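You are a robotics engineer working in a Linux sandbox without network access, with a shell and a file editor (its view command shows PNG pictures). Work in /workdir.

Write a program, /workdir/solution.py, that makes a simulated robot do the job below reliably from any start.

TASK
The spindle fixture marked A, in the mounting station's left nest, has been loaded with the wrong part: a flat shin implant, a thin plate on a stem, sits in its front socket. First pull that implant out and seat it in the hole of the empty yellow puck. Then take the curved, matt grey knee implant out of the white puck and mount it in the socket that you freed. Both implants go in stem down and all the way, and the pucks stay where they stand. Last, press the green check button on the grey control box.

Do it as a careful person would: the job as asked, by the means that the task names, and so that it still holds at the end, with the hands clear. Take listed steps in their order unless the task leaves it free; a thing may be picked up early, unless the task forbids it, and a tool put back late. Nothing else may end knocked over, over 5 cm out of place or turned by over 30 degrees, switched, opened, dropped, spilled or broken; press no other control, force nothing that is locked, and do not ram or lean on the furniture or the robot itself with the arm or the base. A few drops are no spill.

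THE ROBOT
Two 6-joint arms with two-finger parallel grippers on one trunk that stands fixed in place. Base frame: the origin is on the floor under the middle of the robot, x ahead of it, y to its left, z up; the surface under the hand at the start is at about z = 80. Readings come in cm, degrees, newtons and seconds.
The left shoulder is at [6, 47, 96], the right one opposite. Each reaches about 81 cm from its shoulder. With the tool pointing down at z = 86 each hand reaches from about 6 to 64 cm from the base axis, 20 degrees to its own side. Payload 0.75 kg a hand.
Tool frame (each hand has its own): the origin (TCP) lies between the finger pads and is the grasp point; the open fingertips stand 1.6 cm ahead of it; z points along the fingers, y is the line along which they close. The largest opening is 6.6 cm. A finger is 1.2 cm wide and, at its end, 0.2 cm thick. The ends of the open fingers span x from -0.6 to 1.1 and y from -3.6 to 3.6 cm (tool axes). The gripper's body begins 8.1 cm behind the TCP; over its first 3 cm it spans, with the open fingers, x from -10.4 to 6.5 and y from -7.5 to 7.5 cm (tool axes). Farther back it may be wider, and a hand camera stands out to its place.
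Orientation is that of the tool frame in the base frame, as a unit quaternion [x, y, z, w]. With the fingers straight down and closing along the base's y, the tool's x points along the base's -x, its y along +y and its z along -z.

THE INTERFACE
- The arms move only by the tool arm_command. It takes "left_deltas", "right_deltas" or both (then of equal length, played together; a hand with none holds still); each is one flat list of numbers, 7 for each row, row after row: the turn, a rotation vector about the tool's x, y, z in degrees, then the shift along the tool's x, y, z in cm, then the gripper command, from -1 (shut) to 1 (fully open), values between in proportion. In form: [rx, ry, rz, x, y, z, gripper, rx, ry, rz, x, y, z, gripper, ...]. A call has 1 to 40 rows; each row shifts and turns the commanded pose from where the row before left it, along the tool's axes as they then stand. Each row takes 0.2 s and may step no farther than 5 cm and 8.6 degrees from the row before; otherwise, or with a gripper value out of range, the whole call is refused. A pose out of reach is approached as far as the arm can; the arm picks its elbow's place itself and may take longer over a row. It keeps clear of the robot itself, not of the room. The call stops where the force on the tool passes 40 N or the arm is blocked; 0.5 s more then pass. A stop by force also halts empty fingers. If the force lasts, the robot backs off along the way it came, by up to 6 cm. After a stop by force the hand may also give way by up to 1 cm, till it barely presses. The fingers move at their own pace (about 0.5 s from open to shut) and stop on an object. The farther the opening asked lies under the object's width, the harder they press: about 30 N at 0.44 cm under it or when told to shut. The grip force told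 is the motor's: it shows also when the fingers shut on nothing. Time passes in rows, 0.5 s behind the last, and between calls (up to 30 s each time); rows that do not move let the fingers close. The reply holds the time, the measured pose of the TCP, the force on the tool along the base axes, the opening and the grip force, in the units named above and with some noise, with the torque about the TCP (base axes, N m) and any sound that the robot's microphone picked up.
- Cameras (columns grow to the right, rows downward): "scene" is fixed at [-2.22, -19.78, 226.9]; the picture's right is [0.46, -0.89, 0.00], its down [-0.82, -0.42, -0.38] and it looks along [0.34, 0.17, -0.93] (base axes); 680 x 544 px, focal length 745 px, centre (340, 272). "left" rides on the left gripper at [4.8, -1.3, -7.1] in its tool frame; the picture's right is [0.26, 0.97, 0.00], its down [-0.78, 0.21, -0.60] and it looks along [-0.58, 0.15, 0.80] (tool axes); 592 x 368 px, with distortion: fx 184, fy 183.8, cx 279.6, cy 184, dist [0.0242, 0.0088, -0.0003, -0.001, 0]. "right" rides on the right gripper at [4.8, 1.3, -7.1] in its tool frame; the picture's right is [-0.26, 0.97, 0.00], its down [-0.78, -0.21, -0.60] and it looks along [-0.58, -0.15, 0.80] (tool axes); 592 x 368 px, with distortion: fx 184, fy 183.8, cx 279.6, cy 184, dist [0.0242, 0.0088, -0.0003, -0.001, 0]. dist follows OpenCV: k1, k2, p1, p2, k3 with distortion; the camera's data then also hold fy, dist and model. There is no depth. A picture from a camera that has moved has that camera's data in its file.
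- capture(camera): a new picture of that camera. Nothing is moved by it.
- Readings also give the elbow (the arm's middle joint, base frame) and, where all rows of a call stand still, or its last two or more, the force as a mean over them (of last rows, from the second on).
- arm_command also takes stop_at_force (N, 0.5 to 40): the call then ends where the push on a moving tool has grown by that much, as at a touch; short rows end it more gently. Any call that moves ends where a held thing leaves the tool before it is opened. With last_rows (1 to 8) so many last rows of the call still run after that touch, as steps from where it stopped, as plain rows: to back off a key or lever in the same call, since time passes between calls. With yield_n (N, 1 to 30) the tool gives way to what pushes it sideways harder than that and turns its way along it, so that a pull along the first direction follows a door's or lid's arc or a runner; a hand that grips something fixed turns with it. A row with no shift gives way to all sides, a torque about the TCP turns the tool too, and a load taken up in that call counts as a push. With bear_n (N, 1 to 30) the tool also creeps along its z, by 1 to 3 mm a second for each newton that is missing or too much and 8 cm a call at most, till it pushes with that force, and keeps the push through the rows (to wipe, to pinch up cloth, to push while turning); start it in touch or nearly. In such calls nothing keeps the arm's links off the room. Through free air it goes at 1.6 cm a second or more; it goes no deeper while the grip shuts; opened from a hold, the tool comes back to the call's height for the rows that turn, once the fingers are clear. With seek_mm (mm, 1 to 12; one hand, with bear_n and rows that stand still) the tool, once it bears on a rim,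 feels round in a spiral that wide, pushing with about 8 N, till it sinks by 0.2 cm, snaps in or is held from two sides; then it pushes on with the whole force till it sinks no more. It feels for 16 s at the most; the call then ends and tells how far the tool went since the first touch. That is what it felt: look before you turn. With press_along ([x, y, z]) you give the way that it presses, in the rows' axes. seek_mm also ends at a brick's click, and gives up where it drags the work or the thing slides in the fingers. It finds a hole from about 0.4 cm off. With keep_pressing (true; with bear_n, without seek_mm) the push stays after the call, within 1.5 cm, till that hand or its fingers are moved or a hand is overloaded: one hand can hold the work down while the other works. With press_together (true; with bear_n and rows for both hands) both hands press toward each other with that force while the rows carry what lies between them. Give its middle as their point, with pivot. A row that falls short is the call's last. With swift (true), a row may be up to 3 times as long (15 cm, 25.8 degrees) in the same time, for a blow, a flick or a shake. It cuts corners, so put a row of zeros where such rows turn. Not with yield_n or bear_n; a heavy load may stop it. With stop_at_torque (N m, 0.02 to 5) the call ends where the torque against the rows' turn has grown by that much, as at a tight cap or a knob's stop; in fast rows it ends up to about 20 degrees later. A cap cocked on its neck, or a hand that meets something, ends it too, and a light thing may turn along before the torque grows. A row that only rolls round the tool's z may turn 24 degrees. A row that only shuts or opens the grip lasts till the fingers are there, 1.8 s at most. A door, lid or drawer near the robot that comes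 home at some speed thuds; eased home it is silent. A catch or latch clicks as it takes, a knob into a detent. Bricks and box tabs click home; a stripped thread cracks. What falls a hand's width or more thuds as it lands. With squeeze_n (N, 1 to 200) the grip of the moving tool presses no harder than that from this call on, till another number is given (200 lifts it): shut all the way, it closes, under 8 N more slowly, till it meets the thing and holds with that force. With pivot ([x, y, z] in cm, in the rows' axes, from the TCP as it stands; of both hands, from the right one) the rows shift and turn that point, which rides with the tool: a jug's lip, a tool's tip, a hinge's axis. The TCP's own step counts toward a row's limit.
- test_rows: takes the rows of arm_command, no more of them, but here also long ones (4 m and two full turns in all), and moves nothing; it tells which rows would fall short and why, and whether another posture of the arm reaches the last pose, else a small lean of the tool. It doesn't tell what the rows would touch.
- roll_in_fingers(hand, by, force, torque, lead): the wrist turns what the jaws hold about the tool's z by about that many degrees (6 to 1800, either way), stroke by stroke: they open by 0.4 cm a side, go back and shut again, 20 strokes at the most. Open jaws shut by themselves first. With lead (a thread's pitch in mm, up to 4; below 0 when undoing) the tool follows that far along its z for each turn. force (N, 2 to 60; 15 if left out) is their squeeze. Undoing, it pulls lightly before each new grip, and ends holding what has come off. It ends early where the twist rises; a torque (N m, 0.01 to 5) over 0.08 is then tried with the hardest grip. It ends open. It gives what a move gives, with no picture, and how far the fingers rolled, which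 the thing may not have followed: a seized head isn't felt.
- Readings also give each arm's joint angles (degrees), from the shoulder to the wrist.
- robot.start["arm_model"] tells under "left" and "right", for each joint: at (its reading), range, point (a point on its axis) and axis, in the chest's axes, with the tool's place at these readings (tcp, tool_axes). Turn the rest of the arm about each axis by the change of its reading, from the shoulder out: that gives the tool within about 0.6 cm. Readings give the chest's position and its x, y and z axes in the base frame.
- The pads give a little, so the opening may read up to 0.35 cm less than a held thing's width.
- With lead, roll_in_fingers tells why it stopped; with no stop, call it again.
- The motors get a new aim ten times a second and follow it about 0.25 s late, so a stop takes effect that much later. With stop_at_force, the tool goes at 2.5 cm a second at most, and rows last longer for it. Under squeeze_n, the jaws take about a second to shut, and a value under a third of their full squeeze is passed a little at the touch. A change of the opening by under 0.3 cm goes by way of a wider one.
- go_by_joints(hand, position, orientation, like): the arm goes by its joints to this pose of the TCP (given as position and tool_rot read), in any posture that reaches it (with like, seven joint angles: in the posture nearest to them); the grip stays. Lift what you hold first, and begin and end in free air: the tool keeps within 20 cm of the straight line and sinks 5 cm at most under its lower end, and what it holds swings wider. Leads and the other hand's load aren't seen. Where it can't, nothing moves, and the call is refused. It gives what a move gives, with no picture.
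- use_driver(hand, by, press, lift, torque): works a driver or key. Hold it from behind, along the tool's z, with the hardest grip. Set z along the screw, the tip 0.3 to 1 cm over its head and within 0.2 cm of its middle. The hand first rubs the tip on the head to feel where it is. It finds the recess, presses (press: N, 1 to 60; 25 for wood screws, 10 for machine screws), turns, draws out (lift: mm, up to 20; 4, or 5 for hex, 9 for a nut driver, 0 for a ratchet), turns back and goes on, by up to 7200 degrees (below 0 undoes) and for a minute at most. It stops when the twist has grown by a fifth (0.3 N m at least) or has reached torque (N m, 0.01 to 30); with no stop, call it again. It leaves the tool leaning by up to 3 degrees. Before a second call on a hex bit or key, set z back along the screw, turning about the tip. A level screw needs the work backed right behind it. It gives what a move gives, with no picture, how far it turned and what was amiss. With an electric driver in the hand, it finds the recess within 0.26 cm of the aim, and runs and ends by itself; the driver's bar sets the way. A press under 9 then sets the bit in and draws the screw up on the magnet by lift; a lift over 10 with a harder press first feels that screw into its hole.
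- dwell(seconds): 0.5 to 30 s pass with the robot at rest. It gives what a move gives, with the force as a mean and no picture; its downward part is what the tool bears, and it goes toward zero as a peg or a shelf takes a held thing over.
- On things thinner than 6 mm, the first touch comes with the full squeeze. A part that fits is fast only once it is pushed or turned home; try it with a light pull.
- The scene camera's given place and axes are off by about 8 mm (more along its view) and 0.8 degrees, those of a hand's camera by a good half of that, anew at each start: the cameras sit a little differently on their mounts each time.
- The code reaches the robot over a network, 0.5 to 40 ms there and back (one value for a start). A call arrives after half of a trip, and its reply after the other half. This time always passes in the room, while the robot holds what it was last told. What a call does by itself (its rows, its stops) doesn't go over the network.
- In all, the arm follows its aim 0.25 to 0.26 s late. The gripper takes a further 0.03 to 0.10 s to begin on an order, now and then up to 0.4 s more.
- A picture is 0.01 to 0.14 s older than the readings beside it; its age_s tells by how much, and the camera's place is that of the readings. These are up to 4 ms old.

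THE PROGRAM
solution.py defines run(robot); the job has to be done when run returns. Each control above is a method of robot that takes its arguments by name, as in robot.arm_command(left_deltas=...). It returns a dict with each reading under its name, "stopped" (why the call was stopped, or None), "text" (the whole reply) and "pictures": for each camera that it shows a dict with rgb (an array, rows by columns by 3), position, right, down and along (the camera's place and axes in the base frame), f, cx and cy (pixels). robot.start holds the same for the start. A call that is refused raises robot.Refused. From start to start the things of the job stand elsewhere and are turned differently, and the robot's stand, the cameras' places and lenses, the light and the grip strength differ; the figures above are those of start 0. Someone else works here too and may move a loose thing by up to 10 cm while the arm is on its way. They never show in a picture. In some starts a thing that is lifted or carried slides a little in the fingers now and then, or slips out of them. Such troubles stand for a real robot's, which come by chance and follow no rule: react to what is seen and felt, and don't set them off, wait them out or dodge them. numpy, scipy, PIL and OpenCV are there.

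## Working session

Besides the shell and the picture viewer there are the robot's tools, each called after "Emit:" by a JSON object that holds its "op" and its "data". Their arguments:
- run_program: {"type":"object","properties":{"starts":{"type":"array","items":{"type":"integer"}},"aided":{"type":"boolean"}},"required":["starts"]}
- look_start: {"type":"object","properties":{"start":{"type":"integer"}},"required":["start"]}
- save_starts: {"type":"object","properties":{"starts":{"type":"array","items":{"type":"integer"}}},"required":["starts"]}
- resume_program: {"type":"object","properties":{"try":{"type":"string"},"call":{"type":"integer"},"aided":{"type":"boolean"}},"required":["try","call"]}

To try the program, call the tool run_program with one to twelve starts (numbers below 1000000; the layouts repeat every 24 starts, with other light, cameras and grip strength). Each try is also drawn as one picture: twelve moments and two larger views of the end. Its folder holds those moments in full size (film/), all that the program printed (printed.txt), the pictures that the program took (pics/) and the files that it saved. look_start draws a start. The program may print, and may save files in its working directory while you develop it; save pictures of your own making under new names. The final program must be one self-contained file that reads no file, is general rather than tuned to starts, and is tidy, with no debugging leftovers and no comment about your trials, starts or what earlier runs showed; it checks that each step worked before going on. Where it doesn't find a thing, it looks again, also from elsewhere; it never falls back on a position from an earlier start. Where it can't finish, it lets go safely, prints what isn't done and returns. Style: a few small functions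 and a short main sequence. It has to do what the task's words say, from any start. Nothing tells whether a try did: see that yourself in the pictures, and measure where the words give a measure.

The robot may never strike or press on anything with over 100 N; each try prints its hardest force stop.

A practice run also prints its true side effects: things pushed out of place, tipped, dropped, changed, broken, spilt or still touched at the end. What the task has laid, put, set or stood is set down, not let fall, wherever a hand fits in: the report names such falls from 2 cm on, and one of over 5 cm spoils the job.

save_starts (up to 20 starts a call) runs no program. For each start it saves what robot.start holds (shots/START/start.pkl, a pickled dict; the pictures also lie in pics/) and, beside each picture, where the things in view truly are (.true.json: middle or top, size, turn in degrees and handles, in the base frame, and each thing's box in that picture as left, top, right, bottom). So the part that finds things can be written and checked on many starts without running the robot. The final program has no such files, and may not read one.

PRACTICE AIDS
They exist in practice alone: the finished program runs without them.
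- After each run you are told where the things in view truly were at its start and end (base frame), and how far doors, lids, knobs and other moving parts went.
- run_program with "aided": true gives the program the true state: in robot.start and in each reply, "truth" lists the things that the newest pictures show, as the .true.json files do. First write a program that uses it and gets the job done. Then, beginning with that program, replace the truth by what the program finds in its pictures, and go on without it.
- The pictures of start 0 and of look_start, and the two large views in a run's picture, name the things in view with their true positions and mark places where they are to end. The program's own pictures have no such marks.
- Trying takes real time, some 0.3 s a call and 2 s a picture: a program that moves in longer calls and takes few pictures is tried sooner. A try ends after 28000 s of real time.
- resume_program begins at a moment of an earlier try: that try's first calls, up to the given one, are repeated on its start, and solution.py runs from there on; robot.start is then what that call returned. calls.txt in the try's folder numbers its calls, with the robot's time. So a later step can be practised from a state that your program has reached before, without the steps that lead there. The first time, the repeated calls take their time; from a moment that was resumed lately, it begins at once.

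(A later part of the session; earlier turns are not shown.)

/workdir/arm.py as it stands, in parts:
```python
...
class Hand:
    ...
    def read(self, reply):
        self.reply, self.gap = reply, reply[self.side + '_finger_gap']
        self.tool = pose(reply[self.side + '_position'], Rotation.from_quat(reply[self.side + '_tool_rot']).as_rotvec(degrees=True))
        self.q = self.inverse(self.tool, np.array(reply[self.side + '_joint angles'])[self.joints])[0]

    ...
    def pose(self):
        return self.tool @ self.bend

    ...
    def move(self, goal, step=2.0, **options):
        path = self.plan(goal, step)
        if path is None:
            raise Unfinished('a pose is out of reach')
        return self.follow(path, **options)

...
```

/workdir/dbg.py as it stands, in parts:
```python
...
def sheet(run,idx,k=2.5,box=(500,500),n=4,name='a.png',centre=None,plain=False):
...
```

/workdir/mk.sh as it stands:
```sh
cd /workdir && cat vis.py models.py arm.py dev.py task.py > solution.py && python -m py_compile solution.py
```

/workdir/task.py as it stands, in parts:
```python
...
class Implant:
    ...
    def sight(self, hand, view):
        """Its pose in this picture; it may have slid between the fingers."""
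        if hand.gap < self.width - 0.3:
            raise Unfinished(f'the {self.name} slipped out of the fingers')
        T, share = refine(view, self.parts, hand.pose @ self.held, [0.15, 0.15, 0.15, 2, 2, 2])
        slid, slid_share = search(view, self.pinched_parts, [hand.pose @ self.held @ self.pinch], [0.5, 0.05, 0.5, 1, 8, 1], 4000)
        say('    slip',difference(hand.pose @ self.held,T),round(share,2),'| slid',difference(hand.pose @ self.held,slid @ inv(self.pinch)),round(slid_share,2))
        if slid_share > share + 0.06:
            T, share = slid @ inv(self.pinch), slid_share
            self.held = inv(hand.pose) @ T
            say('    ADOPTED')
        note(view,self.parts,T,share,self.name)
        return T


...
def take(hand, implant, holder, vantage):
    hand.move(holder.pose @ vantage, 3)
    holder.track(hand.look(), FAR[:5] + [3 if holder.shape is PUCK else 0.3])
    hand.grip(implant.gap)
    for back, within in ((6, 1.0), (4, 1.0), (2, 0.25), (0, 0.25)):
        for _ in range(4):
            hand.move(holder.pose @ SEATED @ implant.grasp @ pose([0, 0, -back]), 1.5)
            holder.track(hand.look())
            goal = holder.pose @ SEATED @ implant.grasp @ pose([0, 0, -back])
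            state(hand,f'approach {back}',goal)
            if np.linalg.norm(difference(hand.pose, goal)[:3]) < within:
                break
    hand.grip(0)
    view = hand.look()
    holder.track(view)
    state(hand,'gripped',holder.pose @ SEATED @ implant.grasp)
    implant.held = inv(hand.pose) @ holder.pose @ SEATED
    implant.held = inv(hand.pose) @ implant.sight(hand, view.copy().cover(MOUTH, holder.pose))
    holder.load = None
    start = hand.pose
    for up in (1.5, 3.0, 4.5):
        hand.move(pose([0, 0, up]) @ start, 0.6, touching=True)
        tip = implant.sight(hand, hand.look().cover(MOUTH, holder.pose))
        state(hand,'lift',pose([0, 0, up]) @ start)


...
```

```bash
cd /workdir && grep -v "fit\|slip" runs/013_start1/dev.txt | cut -c1-170; grep -A12 "yaw" runs/013_start1/dev.txt | cut -c1-170 | tail -12
```

```text
spot fixture [ 68.78 -19.26 106.3 ]
spot yellow [ 40.   -28.75  84.6 ]
spot white [ 43.65 -11.42  84.7 ]
spot panel [61.25 34.5  87.4 ]
fingers 0.8193811858905506 [ 0.37 -0.42 -0.95]
approach 6 # 9 t 15.7 [ 61.7 -19.1 108.2] [ 0.04  0.23 -0.49 -0.15 -0.06 -0.22] F [-16 -10  -1] gap 2.6 q [  38   24   88 -110   43   28]
approach 4 # 11 t 17.3 [ 63.6 -19.1 108.5] [-0.16  0.07  0.05 -0.22  0.49 -0.08] F [-16 -10  -1] gap 2.6 q [  36   26   84 -109   41   25]
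approach 2 # 13 t 19.0 [ 65.6 -19.2 108.2] [-0.14 -0.23  0.06 -0.25  0.42  0.45] F [-16 -10   0] gap 2.6 q [  35   29   79 -109   38   25]
approach 2 # 15 t 20.4 [ 65.9 -19.1 108. ] [ 0.1  -0.09 -0.16  0.05 -0.19 -0.11] F [-15 -12   0] gap 2.6 q [  35   30   79 -110   39   25]
approach 0 # 17 t 22.1 [ 67.8 -18.9 108.2] [ 0.04  0.13  0.21 -0.34 -0.22  0.26] F [-18 -11  -1] gap 2.6 q [  34   34   72 -107   37   21]
approach 0 # 19 t 24.1 [ 68.  -19.1 108.2] [ 0.2  -0.01  0.19  0.24 -0.45 -0.02] F [13  8  1] gap 2.6 q [  33   33   72 -107   37   22]
approach 0 # 21 t 25.6 [ 67.8 -19.3 107.6] [ 0.05 -0.14 -0.4  -0.28  0.32 -0.23] F [15 10 -2] gap 2.6 q [  33   33   73 -107   37   22]
approach 0 # 23 t 27.2 [ 67.8 -19.1 108. ] [ 0.06  0.02 -0.09 -0.34  0.22 -0.01] F [-4 -1 -7] gap 2.6 q [  34   33   73 -106   37   21]
gripped # 25 t 29.2 [ 67.9 -19.1 108.1] [0.16 0.09 0.01 0.04 0.04 0.18] F [4 2 0] gap 0.5 q [  33   33   73 -107   37   21]
lift # 27 t 31.6 [ 68.1 -19.  108.6] [ 0.15  0.13 -0.94 -0.46  0.56  0.1 ] F [ 0  0 -9] gap 0.49 q [  33   33   71 -103   36   17]
    ADOPTED
lift # 29 t 33.8 [ 68.1 -19.  110.1] [ 0.23  0.13 -0.95 -0.4   0.59 -0.16] F [  0  -2 -10] gap 0.49 q [ 34  33  69 -99  36  12]
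lift # 31 t 36.2 [ 68.  -18.7 111.4] [ 0.07  0.42 -1.14 -0.65  1.24  0.65] F [-1  0 -9] gap 0.49 q [ 34  32  68 -95  35   8]
yaw -30 9.362499922901229 True
put [0 0 5] off [-1.17 -1.41 -0.51] [ 0.8  1.5 -2.1] # 36 t 44.6 [ 37.  -28.   94.2]  F [ 0 -1  4] gap 0.49 q [ 65  22 127 -84  91  59]
put [0.  0.  2.5] off [-0.04 -0.3  -0.02] [-0.1  0.3 -0.4] # 38 t 47.3 [ 38.5 -27.5  92.2]  F [-7 -9  4] gap 0.49 q [ 63  27 126 -88  90  61]
put [0.  0.  1.3] off [ 0.18 -0.15  0.08] [ 0.6 -0.5 -0.2] # 40 t 49.2 [ 38.7 -27.4  90.9]  F [ -6 -10   6] gap 0.49 q [ 62  30 125 -88  90  63]
put [0.  0.  0.5] off [ 0.07 -0.03  0.1 ] [-0.2  0.1  0.1] # 42 t 51.2 [ 38.7 -27.3  90.2]  F [ -5 -10   6] gap 0.49 q [ 63  31 125 -88  90  63]
put [ 0.   0.  -0.7] off [0.1  0.08 0.83] [ 0.  -0.6 -0.4] # 44 t 53.4 [ 38.7 -27.3  89.4]  F [ -6 -10  17] gap 0.49 q [ 63  33 124 -89  90  65]
put [0.  0.  1.3] off [0.06 0.2  0.07] [0.3 0.1 0. ] # 46 t 55.6 [ 38.8 -27.1  90.9]  F [  5  10 -12] gap 0.49 q [ 63  30 125 -88  90  63]
put [0.  0.  0.5] off [ 0.07 -0.07 -0.11] [ 0.1 -0.2  0.4] # 48 t 57.8 [ 38.7 -27.3  89.9]  F [2 4 3] gap 0.49 q [ 63  31 125 -89  89  64]
put [ 0.   0.  -0.7] off [ 0.08 -0.09  0.84] [-0.5 -2.2 -0. ] # 50 t 60.2 [ 38.7 -27.1  89.8]  F [ -7 -13  18] gap 0.49 q [ 63  33 124 -89  91  64]
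put [0.15 0.   1.3 ] off [0.07 0.13 0.09] [0.7 0.5 0.8] # 52 t 62.5 [ 39.1 -27.2  91.1]  F [  4  10 -10] gap 0.49 q [ 62  29 125 -89  88  62]
put [0.15 0.   0.5 ] off [-0.15 -0.04 -0.09] [-0.6  1.1  0.1] # 54 t 65.0 [ 38.8 -27.2  90. ]  F [ -3 -10   5] gap 0.49 q [ 62  31 124 -88  89  63]
put [0.15 0.   0.5 ] off [-0.07  0.04 -0.06] [-0.7 -0.4  0.1] # 56 t 66.9 [ 38.9 -27.1  90.1]  F [-4 -9  5] gap 0.49 q [ 62  32 124 -88  90  63]
put [ 0.15  0.   -0.7 ] off [0.1  0.14 0.82] [-0.2 -1.  -0.3] # 58 t 69.1 [ 39.  -27.1  89.7]  F [-10  -9  18] gap 0.49 q [ 62  33 124 -88  90  65]
put [-0.15  0.    1.3 ] off [0.08 0.12 0.06] [ 0.3 -0.   0.4] # 60 t 71.3 [ 38.7 -27.1  91. ]  F [  5  10 -11] gap 0.49 q [ 63  30 125 -88  90  63]
put [-0.15  0.    0.5 ] off [-0.14 -0.06 -0.11] [ 0.   1.1 -0.3] # 62 t 73.5 [ 38.4 -27.2  89.8]  F [ -4 -10   6] gap 0.49 q [ 63  31 124 -87  90  64]
put [-0.15  0.    0.5 ] off [ 0.03  0.04 -0.11] [ 0.7 -0.3 -0.3] # 64 t 75.4 [ 38.5 -27.2  89.8]  F [-5 -9  5] gap 0.49 q [ 63  32 124 -88  90  65]
put [-0.15  0.   -0.7 ] off [0.19 0.24 0.82] [ 0.3 -1.5  0. ] # 66 t 77.4 [ 38.8 -27.   89.7]  F [ -8 -10  15] gap 0.49 q [ 63  33 124 -89  91  65]
put [0.   0.15 1.3 ] off [0.16 0.23 0.16] [-0.   0.   0.6] # 68 t 79.8 [ 39.1 -26.9  91.1]  F [  5  11 -11] gap 0.49 q [ 62  30 124 -88  89  62]
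put [0.   0.15 0.5 ] off [0.01 0.08 0.01] [-0.   0.6  0.3] # 70 t 82.1 [ 38.9 -27.   90. ]  F [ -4 -10   6] gap 0.49 q [ 63  31 124 -88  90  63]
put [ 0.    0.15 -0.7 ] off [-0.01  0.04  0.82] [ 0.  -1.3 -0.3] # 72 t 84.3 [ 38.8 -26.9  89.6]  F [ -7 -10  18] gap 0.49 q [ 63  33 123 -88  91  64]
put [ 0.   -0.15  1.3 ] off [-0.11 -0.17  0.04] [ 1.  -0.4 -0.3] # 74 t 86.7 [ 38.5 -27.4  90.9]  F [  5  12 -12] gap 0.49 q [ 63  30 125 -87  90  63]
put [ 0.   -0.15  0.5 ] off [ 0.15 -0.12  0.04] [-0.7 -0.   0.1] # 76 t 89.1 [ 38.8 -27.4  90.3]  F [-6 -8  6] gap 0.49 q [ 62  31 124 -88  90  63]
put [ 0.   -0.15  0.5 ] off [-0.01 -0.07 -0.06] [-0.2  1.1 -0.1] # 78 t 90.8 [ 38.7 -27.3  90.1]  F [-4 -8  4] gap 0.49 q [ 63  31 124 -87  90  63]
put [ 0.   -0.15 -0.7 ] off [-0.01  0.11  0.85] [-0.1 -0.6 -0.4] # 80 t 92.9 [ 38.6 -27.2  89.5]  F [ -7 -11  15] gap 0.49 q [ 63  33 123 -88  91  65]
put [0.3 0.  1.3] off [-0.09  0.14  0.05] [-0.3 -0.5  0.2] # 82 t 95.3 [ 38.9 -27.2  90.8]  F [  4  11 -11] gap 0.49 q [ 62  31 124 -89  90  63]
put [0.3 0.  0.5] off [-0.06  0.02 -0.02] [0.  0.1 0.2] # 84 t 97.6 [ 38.9 -27.3  89.9]  F [1 4 4] gap 0.49 q [ 62  32 124 -88  90  64]
put [ 0.3  0.  -0.7] off [0.04 0.16 0.78] [ 0.  -0.3  0.7] # 86 t 100.0 [ 39.1 -27.2  89.5]  F [ -9 -10  17] gap 0.49 q [ 62  33 124 -89  90  65]
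put [-0.3  0.   1.3] off [ 0.13 -0.01 -0.06] [ 0.7 -0.5  0.3] # 88 t 102.5 [ 38.5 -27.1  90.7]  F [  6  10 -11] gap 0.49 q [ 63  31 124 -87  91  64]
put [-0.3  0.   0.5] off [-0.02 -0.   -0.03] [ 0.1 -1.   0.1] # 90 t 104.8 [ 38.5 -26.9  90.1]  F [ -4 -10   6] gap 0.49 q [ 63  32 123 -86  91  63]
put [-0.3  0.  -0.7] off [0.04 0.07 0.85] [ 0.2 -0.3 -0.1] # 92 t 106.9 [ 38.6 -26.9  89.6]  F [-8 -6 17] gap 0.49 q [ 63  33 123 -86  91  64]
UNFINISHED the shin does not go into the yellow
  fit 16 yellow [ 41.35 -28.66  84.71] [-0.  -0.3  0.3] 0.86
    slip [ 0.02 -0.04 -0.01  0.08 -0.06  0.01] 0.6 | slid [-0.13  0.02 -0.12  1.6   0.43  8.84] 0.6
  fit 16 shin [ 39.62 -29.3   89.18] [  1.2   1.  -31.8] 0.6
put [0 0 5] off [-1.17 -1.41 -0.51] [ 0.8  1.5 -2.1] # 36 t 44.6 [ 37.  -28.   94.2]  F [ 0 -1  4] gap 0.49 q [ 65  22 127 -84  91  59]
  fit 17 yellow [ 41.33 -28.63  84.79] [ 0.1 -0.   0.4] 0.8
    slip [-0.06 -0.02  0.    0.44  0.18  0.24] 0.61 | slid [-0.47  0.    0.01  0.19 -1.91 -5.35] 0.66
  fit 17 shin [ 41.15 -28.87  87.27] [  0.1   0.3 -30. ] 0.61
put [0.  0.  2.5] off [-0.04 -0.3  -0.02] [-0.1  0.3 -0.4] # 38 t 47.3 [ 38.5 -27.5  92.2]  F [-7 -9  4] gap 0.49 q [ 63  27 126 -88  90  61]
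  fit 18 yellow [ 41.33 -28.56  84.69] [-0.2  0.1  0.5] 0.83
    slip [-0.01 -0.04  0.03  0.45 -0.54  0.13] 0.65 | slid [-0.59  0.01 -0.08  1.05  1.56  3.05] 0.65
  fit 18 shin [ 41.42 -28.79  86.06] [  0.3  -0.5 -29.8] 0.65
put [0.  0.  1.3] off [ 0.18 -0.15  0.08] [ 0.6 -0.5 -0.2] # 40 t 49.2 [ 38.7 -27.4  90.9]  F [ -6 -10   6] gap 0.49 q [ 62  30 125 -88  90  63]
```

```bash
cd /workdir && grep -B3 -A8 "gripped" runs/013_start1/dev.txt | cut -c1-170;  grep -A12 "ADOPTED" runs/013_start1/dev.txt | cut -c1-170; python -c "
from dbg import *
sheet('013_start1',[12,13,14,15,16,18,19,20],k=3,box=(480,560),n=4,centre=[0,1.2,3])"
```

```text
  fit 11 fixture [ 70.48 -19.1  105.59] [-0.2 -0.1  0.3] 0.75
approach 0 # 23 t 27.2 [ 67.8 -19.1 108. ] [ 0.06  0.02 -0.09 -0.34  0.22 -0.01] F [-4 -1 -7] gap 2.6 q [  34   33   73 -106   37   21]
  fit 12 fixture [ 70.43 -19.18 105.61] [-0.1  0.   0.2] 0.72
gripped # 25 t 29.2 [ 67.9 -19.1 108.1] [0.16 0.09 0.01 0.04 0.04 0.18] F [4 2 0] gap 0.5 q [  33   33   73 -107   37   21]
    slip [-0.02 -0.    0.06 -0.06  2.15  0.09] 0.72 | slid [ 1.1  -1.1   0.05 -1.32 -0.99 -5.43] 0.42
  fit 12 shin [ 70.41 -19.19 103.06] [-0.2  2.2  0.3] 0.72
    slip [-0.04  0.04  0.01  0.07  1.04  0.05] 0.74 | slid [ 0.34 -1.19  0.01  0.5   0.6  -8.75] 0.44
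  fit 13 shin [ 70.48 -19.06 103.6 ] [-0.6  3.8  0.5] 0.74
lift # 27 t 31.6 [ 68.1 -19.  108.6] [ 0.15  0.13 -0.94 -0.46  0.56  0.1 ] F [ 0  0 -9] gap 0.49 q [  33   33   71 -103   36   17]
    slip [-0.04  0.09 -0.01 -0.1   1.35 -0.04] 0.78 | slid [ 0.4   0.26  0.07  0.1  -1.16 -1.52] 0.84
    ADOPTED
  fit 14 shin [ 70.99 -18.84 105.15] [-0.4  1.6 -1.3] 0.84
    ADOPTED
  fit 14 shin [ 70.99 -18.84 105.15] [-0.4  1.6 -1.3] 0.84
lift # 29 t 33.8 [ 68.1 -19.  110.1] [ 0.23  0.13 -0.95 -0.4   0.59 -0.16] F [  0  -2 -10] gap 0.49 q [ 34  33  69 -99  36  12]
    slip [-0.13 -0.1  -0.02 -0.19  0.66 -0.  ] 0.81 | slid [ -0.25  -0.16   0.02   0.04  -0.87 -12.55] 0.85
  fit 15 shin [ 70.64 -18.63 106.42] [-0.9  2.9 -0.5] 0.81
lift # 31 t 36.2 [ 68.  -18.7 111.4] [ 0.07  0.42 -1.14 -0.65  1.24  0.65] F [-1  0 -9] gap 0.49 q [ 34  32  68 -95  35   8]
yaw -30 9.362499922901229 True
  fit 16 yellow [ 41.35 -28.66  84.71] [-0.  -0.3  0.3] 0.86
    slip [ 0.02 -0.04 -0.01  0.08 -0.06  0.01] 0.6 | slid [-0.13  0.02 -0.12  1.6   0.43  8.84] 0.6
  fit 16 shin [ 39.62 -29.3   89.18] [  1.2   1.  -31.8] 0.6
put [0 0 5] off [-1.17 -1.41 -0.51] [ 0.8  1.5 -2.1] # 36 t 44.6 [ 37.  -28.   94.2]  F [ 0 -1  4] gap 0.49 q [ 65  22 127 -84  91  59]
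  fit 17 yellow [ 41.33 -28.63  84.79] [ 0.1 -0.   0.4] 0.8
    slip [-0.06 -0.02  0.    0.44  0.18  0.24] 0.61 | slid [-0.47  0.    0.01  0.19 -1.91 -5.35] 0.66
```

View /workdir/mine/a.png

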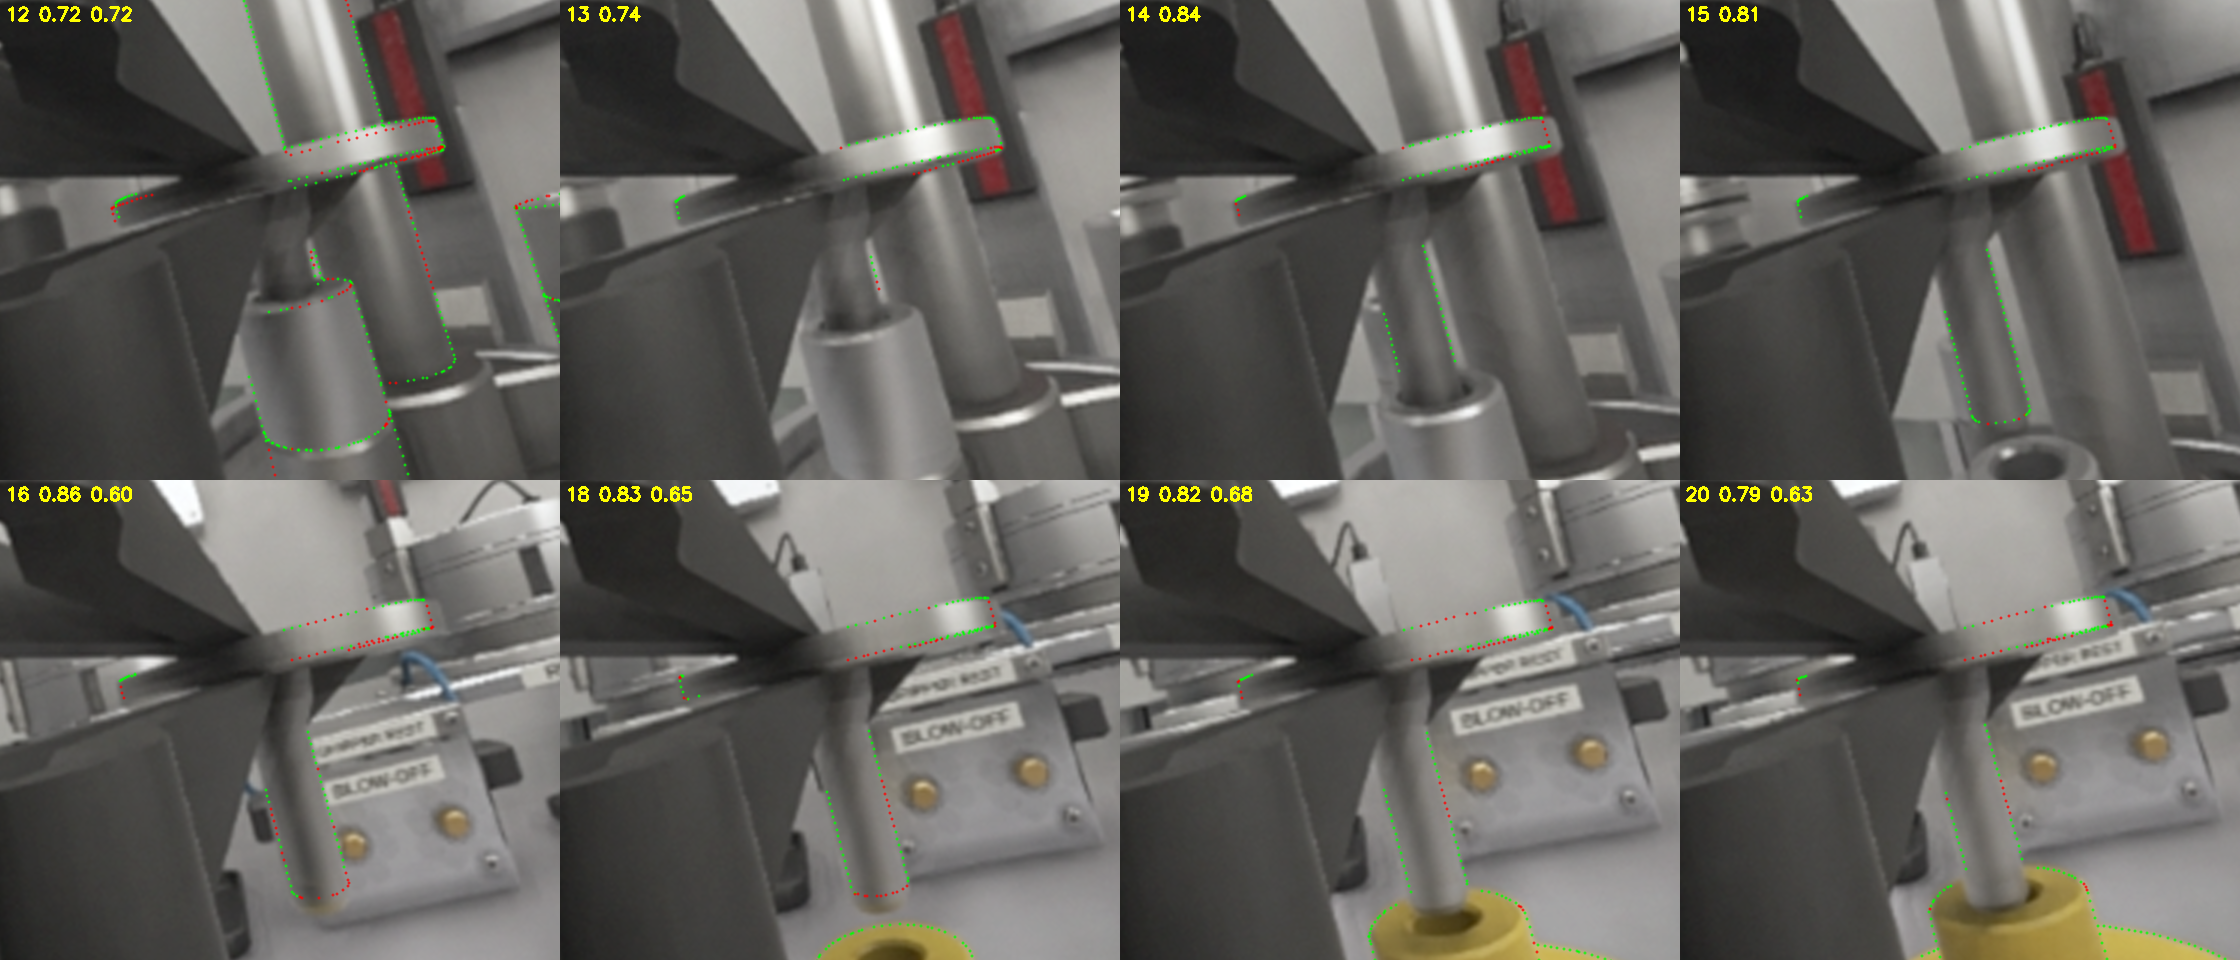

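```bash
cd /workdir && python - <<'E'
s=open('task.py').read()
s=s.replace("if slid_share > share + 0.06:","if slid_share > share + 0.2:")
s=s.replace("for up in (1.5, 3.0, 4.5):\n        hand.move(pose([0, 0, up]) @ start, 0.6, touching=True)","for up in (1.5, 3.5, 5):\n        hand.move(pose([0, 0, up]) @ start, 0.6, touching=up > 4)")
open('task.py','w').write(s)
E
sh mk.sh
```

```text
(no output)
```

Emit:
{"op": "run_program", "data": {"starts": [1,2,3,4], "aided": true}}

```text
start 1: the program ran to its end; ended at 218 s after 170 calls; force stops 0; side effects: casting is still touched; picture: runs/014_start1/film.png
truly, at the start (base frame, cm): flat shin implant middle [69.4, -19.0, 105.6], turned -90.0 degrees; yellow puck socket top [40.5, -28.4, 82.0], turned -93.0 degrees; matt knee implant middle [44.0, -11.0, 85.9], turned -90.0 degrees; fixture A socket 1 top [69.5, -19.0, 103.0], turned -90.0 degrees; check button middle [61.7, 35.0, 86.8], slid to -0.0 (shut 0.0, open 0.5); carrier puck middle [40.5, -28.4, 82.3], turned -93.0 degrees; emergency stop button middle [62.7, 52.8, 88.7], slid to 0.0 (shut 0.0, open 0.9); nest selector switch middle [62.0, 46.5, 87.1], turned to -40.0 degrees (shut -40.0, open 40.0); turn button middle [61.7, 40.5, 86.8], slid to -0.0 (shut 0.0, open 0.5)
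truly, at the end (base frame, cm): flat shin implant middle [40.3, -28.4, 84.6], turned -122.0 degrees; matt knee implant middle [69.4, -18.9, 109.5], turned -89.0 degrees; fixture A socket 1 top [69.5, -19.0, 103.0], turned -90.0 degrees; check button middle [61.7, 35.0, 86.8], slid to -0.0 (shut 0.0, open 0.5); spindle fixture middle [75.0, -19.0, 119.0], turned -90.0 degrees; left turning nest middle [75.0, -19.0, 95.9], turned to 0.0 degrees (shut 0.0, open 360.0); catch tray middle [60.5, -20.0, 80.7], turned -90.0 degrees; right turning nest middle [75.0, -51.0, 95.9], turned to 0.0 degrees (shut 0.0, open 360.0); spindle fixture middle [86.5, 11.0, 101.0], turned -70.0 degrees; carrier puck middle [44.1, -11.0, 82.3], turned -90.0 degrees; hold-down plate middle [75.2, -19.0, 152.3], slid to -0.0 (shut 0.0, open 8.0); carrier puck middle [40.5, -28.4, 82.3], turned -93.0 degrees; emergency stop button middle [62.7, 52.8, 88.7], slid to 0.0 (shut 0.0, open 0.9); nest selector switch middle [62.0, 46.5, 87.1], turned to -40.0 degrees (shut -40.0, open 40.0); turn button middle [61.7, 40.5, 86.8], slid to -0.0 (shut 0.0, open 0.5)
truly, parts that move: check button slides from 0 (shut) to 5 (open) mm: -0 at the start, -0 to -0 on the way, -0 at the end; emergency stop button slides from 0 (shut) to 9 (open) mm: 0 at the start, 0 to 0 on the way, 0 at the end; nest selector switch turns from -40 (shut) to 40 (open) degrees: -40 at the start, -40 to -40 on the way, -40 at the end; turn button slides from 0 (shut) to 5 (open) mm: -0 at the start, -0 to -0 on the way, -0 at the end; left turning nest turns from 0 (shut) to 360 (open) degrees: -0 at the start, -0 to -0 on the way, 0 at the end; right turning nest turns from 0 (shut) to 360 (open) degrees: 0 at the start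, 0 to 0 on the way, 0 at the end; hold-down plate slides from 0 (shut) to 80 (open) mm: -0 at the start, -0 to -0 on the way, -0 at the end; middle table drawer slides from 0 (shut) to 380 (open) mm: 0 at the start, 0 to 0 on the way, 0 at the end
UNFINISHED the knee does not go into the fixture

start 2: the program ran to its end; ended at 160 s after 121 calls; force stops 0; side effects: none; picture: runs/014_start2/film.png
truly, at the start (base frame, cm): flat shin implant middle [69.4, -19.0, 105.6], turned -90.0 degrees; yellow puck socket top [40.8, -34.3, 82.0], turned -157.0 degrees; matt knee implant middle [44.0, -11.0, 85.9], turned -90.0 degrees; check button middle [61.7, 35.0, 86.8], slid to -0.0 (shut 0.0, open 0.5); carrier puck middle [40.8, -34.3, 82.3], turned -157.0 degrees; emergency stop button middle [62.7, 52.8, 88.7], slid to 0.0 (shut 0.0, open 0.9); nest selector switch middle [62.0, 46.5, 87.1], turned to -40.0 degrees (shut -40.0, open 40.0); turn button middle [61.7, 40.5, 86.8], slid to -0.0 (shut 0.0, open 0.5)
truly, at the end (base frame, cm): flat shin implant middle [40.6, -34.2, 84.6], turned -121.0 degrees; yellow puck socket top [40.8, -34.3, 82.0], turned -157.0 degrees; matt knee implant middle [73.9, -13.5, 106.9], turned -167.0 degrees; fixture A socket 1 top [73.9, -13.6, 103.0], turned -168.0 degrees; check button middle [61.7, 35.0, 86.8], slid to -0.0 (shut 0.0, open 0.5); turn button middle [61.7, 40.5, 86.8], slid to -0.0 (shut 0.0, open 0.5); nest selector switch middle [62.0, 46.5, 87.1], turned to -40.0 degrees (shut -40.0, open 40.0); reset button middle [67.7, 46.5, 86.8], slid to -0.0 (shut 0.0, open 0.5); part type switch middle [73.3, 46.5, 87.1], turned to -40.0 degrees (shut -40.0, open 40.0); emergency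 stop button middle [62.7, 52.8, 88.7], slid to 0.0 (shut 0.0, open 0.9); socket tray middle [66.5, 14.0, 81.7], turned -90.0 degrees; spindle fixture middle [86.5, 11.0, 101.0], turned -70.0 degrees; left table drawer middle [47.0, 22.2, 66.5], slid to 0.0 (shut 0.0, open 38.0); carrier puck middle [40.8, -34.3, 82.3], turned -157.0 degrees
truly, parts that move: check button slides from 0 (shut) to 5 (open) mm: -0 at the start, -0 to 5 on the way, -0 at the end; emergency stop button slides from 0 (shut) to 9 (open) mm: 0 at the start, 0 to 0 on the way, 0 at the end; nest selector switch turns from -40 (shut) to 40 (open) degrees: -40 at the start, -40 to -40 on the way, -40 at the end; turn button slides from 0 (shut) to 5 (open) mm: -0 at the start, -0 to -0 on the way, -0 at the end; left turning nest turns from 0 (shut) to 360 (open) degrees: -0 at the start, -0 to -0 on the way, 0 at the end; right turning nest turns from 0 (shut) to 360 (open) degrees: 0 at the start, 0 to 0 on the way, 0 at the end; hold-down plate slides from 0 (shut) to 80 (open) mm: -0 at the start, -0 to -0 on the way, -0 at the end; middle table drawer slides from 0 (shut) to 380 (open) mm: 0 at the start, 0 to 0 on the way, 0 at the end

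start 3: the program ran to its end; ended at 50 s after 38 calls; force stops 0; side effects: tibial is still touched; picture: runs/014_start3/film.png
truly, at the start (base frame, cm): flat shin implant middle [69.4, -19.0, 105.6], turned -90.0 degrees; yellow puck socket top [39.2, -26.3, 82.0], turned 52.0 degrees; matt knee implant middle [44.0, -11.0, 85.9], turned -90.0 degrees; check button middle [61.7, 35.0, 86.8], slid to -0.0 (shut 0.0, open 0.5); carrier puck middle [39.2, -26.3, 82.3], turned 52.0 degrees; emergency stop button middle [62.7, 52.8, 88.7], slid to 0.0 (shut 0.0, open 0.9); nest selector switch middle [62.0, 46.5, 87.1], turned to -40.0 degrees (shut -40.0, open 40.0); turn button middle [61.7, 40.5, 86.8], slid to -0.0 (shut 0.0, open 0.5)
truly, at the end (base frame, cm): flat shin implant middle [38.9, -26.1, 99.6], turned -109.0 degrees; yellow puck socket top [39.2, -26.3, 82.0], turned 52.0 degrees; matt knee implant middle [44.0, -11.0, 85.9], turned -90.0 degrees; fixture A socket 1 top [69.5, -19.0, 103.0], turned -90.0 degrees; check button middle [61.7, 35.0, 86.8], slid to -0.0 (shut 0.0, open 0.5); carrier puck middle [39.2, -26.3, 82.3], turned 52.0 degrees; carrier puck middle [44.0, -11.0, 82.3], turned -90.0 degrees; catch tray middle [60.5, -20.0, 80.7], turned -90.0 degrees; middle table drawer middle [47.0, -24.3, 66.5], slid to 0.0 (shut 0.0, open 38.0); left turning nest middle [75.0, -19.0, 95.9], turned to 0.0 degrees (shut 0.0, open 360.0); catch tray middle [60.5, -52.0, 80.7], turned -90.0 degrees; emergency stop button middle [62.7, 52.8, 88.7], slid to 0.0 (shut 0.0, open 0.9); nest selector switch middle [62.0, 46.5, 87.1], turned to -40.0 degrees (shut -40.0, open 40.0); spindle fixture middle [75.0, -19.0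, 119.0], turned -90.0 degrees; turn button middle [61.7, 40.5, 86.8], slid to -0.0 (shut 0.0, open 0.5)
truly, parts that move: check button slides from 0 (shut) to 5 (open) mm: -0 at the start, -0 to -0 on the way, -0 at the end; emergency stop button slides from 0 (shut) to 9 (open) mm: 0 at the start, 0 to 0 on the way, 0 at the end; nest selector switch turns from -40 (shut) to 40 (open) degrees: -40 at the start, -40 to -40 on the way, -40 at the end; turn button slides from 0 (shut) to 5 (open) mm: -0 at the start, -0 to -0 on the way, -0 at the end; left turning nest turns from 0 (shut) to 360 (open) degrees: -0 at the start, -0 to -0 on the way, 0 at the end; right turning nest turns from 0 (shut) to 360 (open) degrees: 0 at the start, 0 to 0 on the way, 0 at the end; hold-down plate slides from 0 (shut) to 80 (open) mm: -0 at the start, -0 to -0 on the way, -0 at the end; middle table drawer slides from 0 (shut) to 380 (open) mm: 0 at the start, 0 to 0 on the way, 0 at the end
UNFINISHED a pose is out of reach

start 4: the program ran to its end; ended at 181 s after 146 calls; force stops 0; side effects: check key is still touched; picture: runs/014_start4/film.png
truly, at the start (base frame, cm): flat shin implant middle [69.4, -19.0, 105.6], turned -90.0 degrees; yellow puck socket top [34.4, -26.9, 82.0], turned 111.0 degrees; matt knee implant middle [44.0, -11.0, 85.9], turned -90.0 degrees; check button middle [61.7, 35.0, 86.8], slid to -0.0 (shut 0.0, open 0.5); carrier puck middle [34.4, -26.9, 82.3], turned 111.0 degrees; emergency stop button middle [62.7, 52.8, 88.7], slid to 0.0 (shut 0.0, open 0.9); nest selector switch middle [62.0, 46.5, 87.1], turned to -40.0 degrees (shut -40.0, open 40.0); turn button middle [61.7, 40.5, 86.8], slid to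 -0.0 (shut 0.0, open 0.5)
truly, at the end (base frame, cm): flat shin implant middle [34.4, -26.9, 84.6], turned -141.0 degrees; yellow puck socket top [34.5, -27.0, 82.0], turned 111.0 degrees; matt knee implant middle [69.3, -19.0, 106.9], turned -93.0 degrees; check button middle [61.7, 35.0, 86.2], slid to 0.5 (shut 0.0, open 0.5); turn button middle [61.7, 40.5, 86.8], slid to -0.0 (shut 0.0, open 0.5); nest selector switch middle [62.0, 46.5, 87.1], turned to -40.0 degrees (shut -40.0, open 40.0); reset button middle [67.7, 46.5, 86.8], slid to -0.0 (shut 0.0, open 0.5); part type switch middle [73.3, 46.5, 87.1], turned to -40.0 degrees (shut -40.0, open 40.0); emergency stop button middle [62.7, 52.8, 88.7], slid to 0.0 (shut 0.0, open 0.9); socket tray middle [66.5, 14.0, 81.7], turned -90.0 degrees; left table drawer middle [47.0, 22.2, 66.5], slid to 0.0 (shut 0.0, open 38.0); spindle fixture middle [86.5, 11.0, 101.0], turned -70.0 degrees; carrier puck middle [34.5, -27.0, 82.3], turned 111.0 degrees
truly, parts that move: check button slides from 0 (shut) to 5 (open) mm: -0 at the start, -0 to 5 on the way, 5 at the end; emergency stop button slides from 0 (shut) to 9 (open) mm: 0 at the start, 0 to 0 on the way, 0 at the end; nest selector switch turns from -40 (shut) to 40 (open) degrees: -40 at the start, -40 to -40 on the way, -40 at the end; turn button slides from 0 (shut) to 5 (open) mm: -0 at the start, -0 to -0 on the way, -0 at the end; left turning nest turns from 0 (shut) to 360 (open) degrees: -0 at the start, -0 to -0 on the way, -0 at the end; right turning nest turns from 0 (shut) to 360 (open) degrees: 0 at the start, 0 to 0 on the way, 0 at the end; hold-down plate slides from 0 (shut) to 80 (open) mm: -0 at the start, -0 to -0 on the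 way, -0 at the end; middle table drawer slides from 0 (shut) to 380 (open) mm: 0 at the start, 0 to 0 on the way, 0 at the end
UNFINISHED the panel is not to be seen
```

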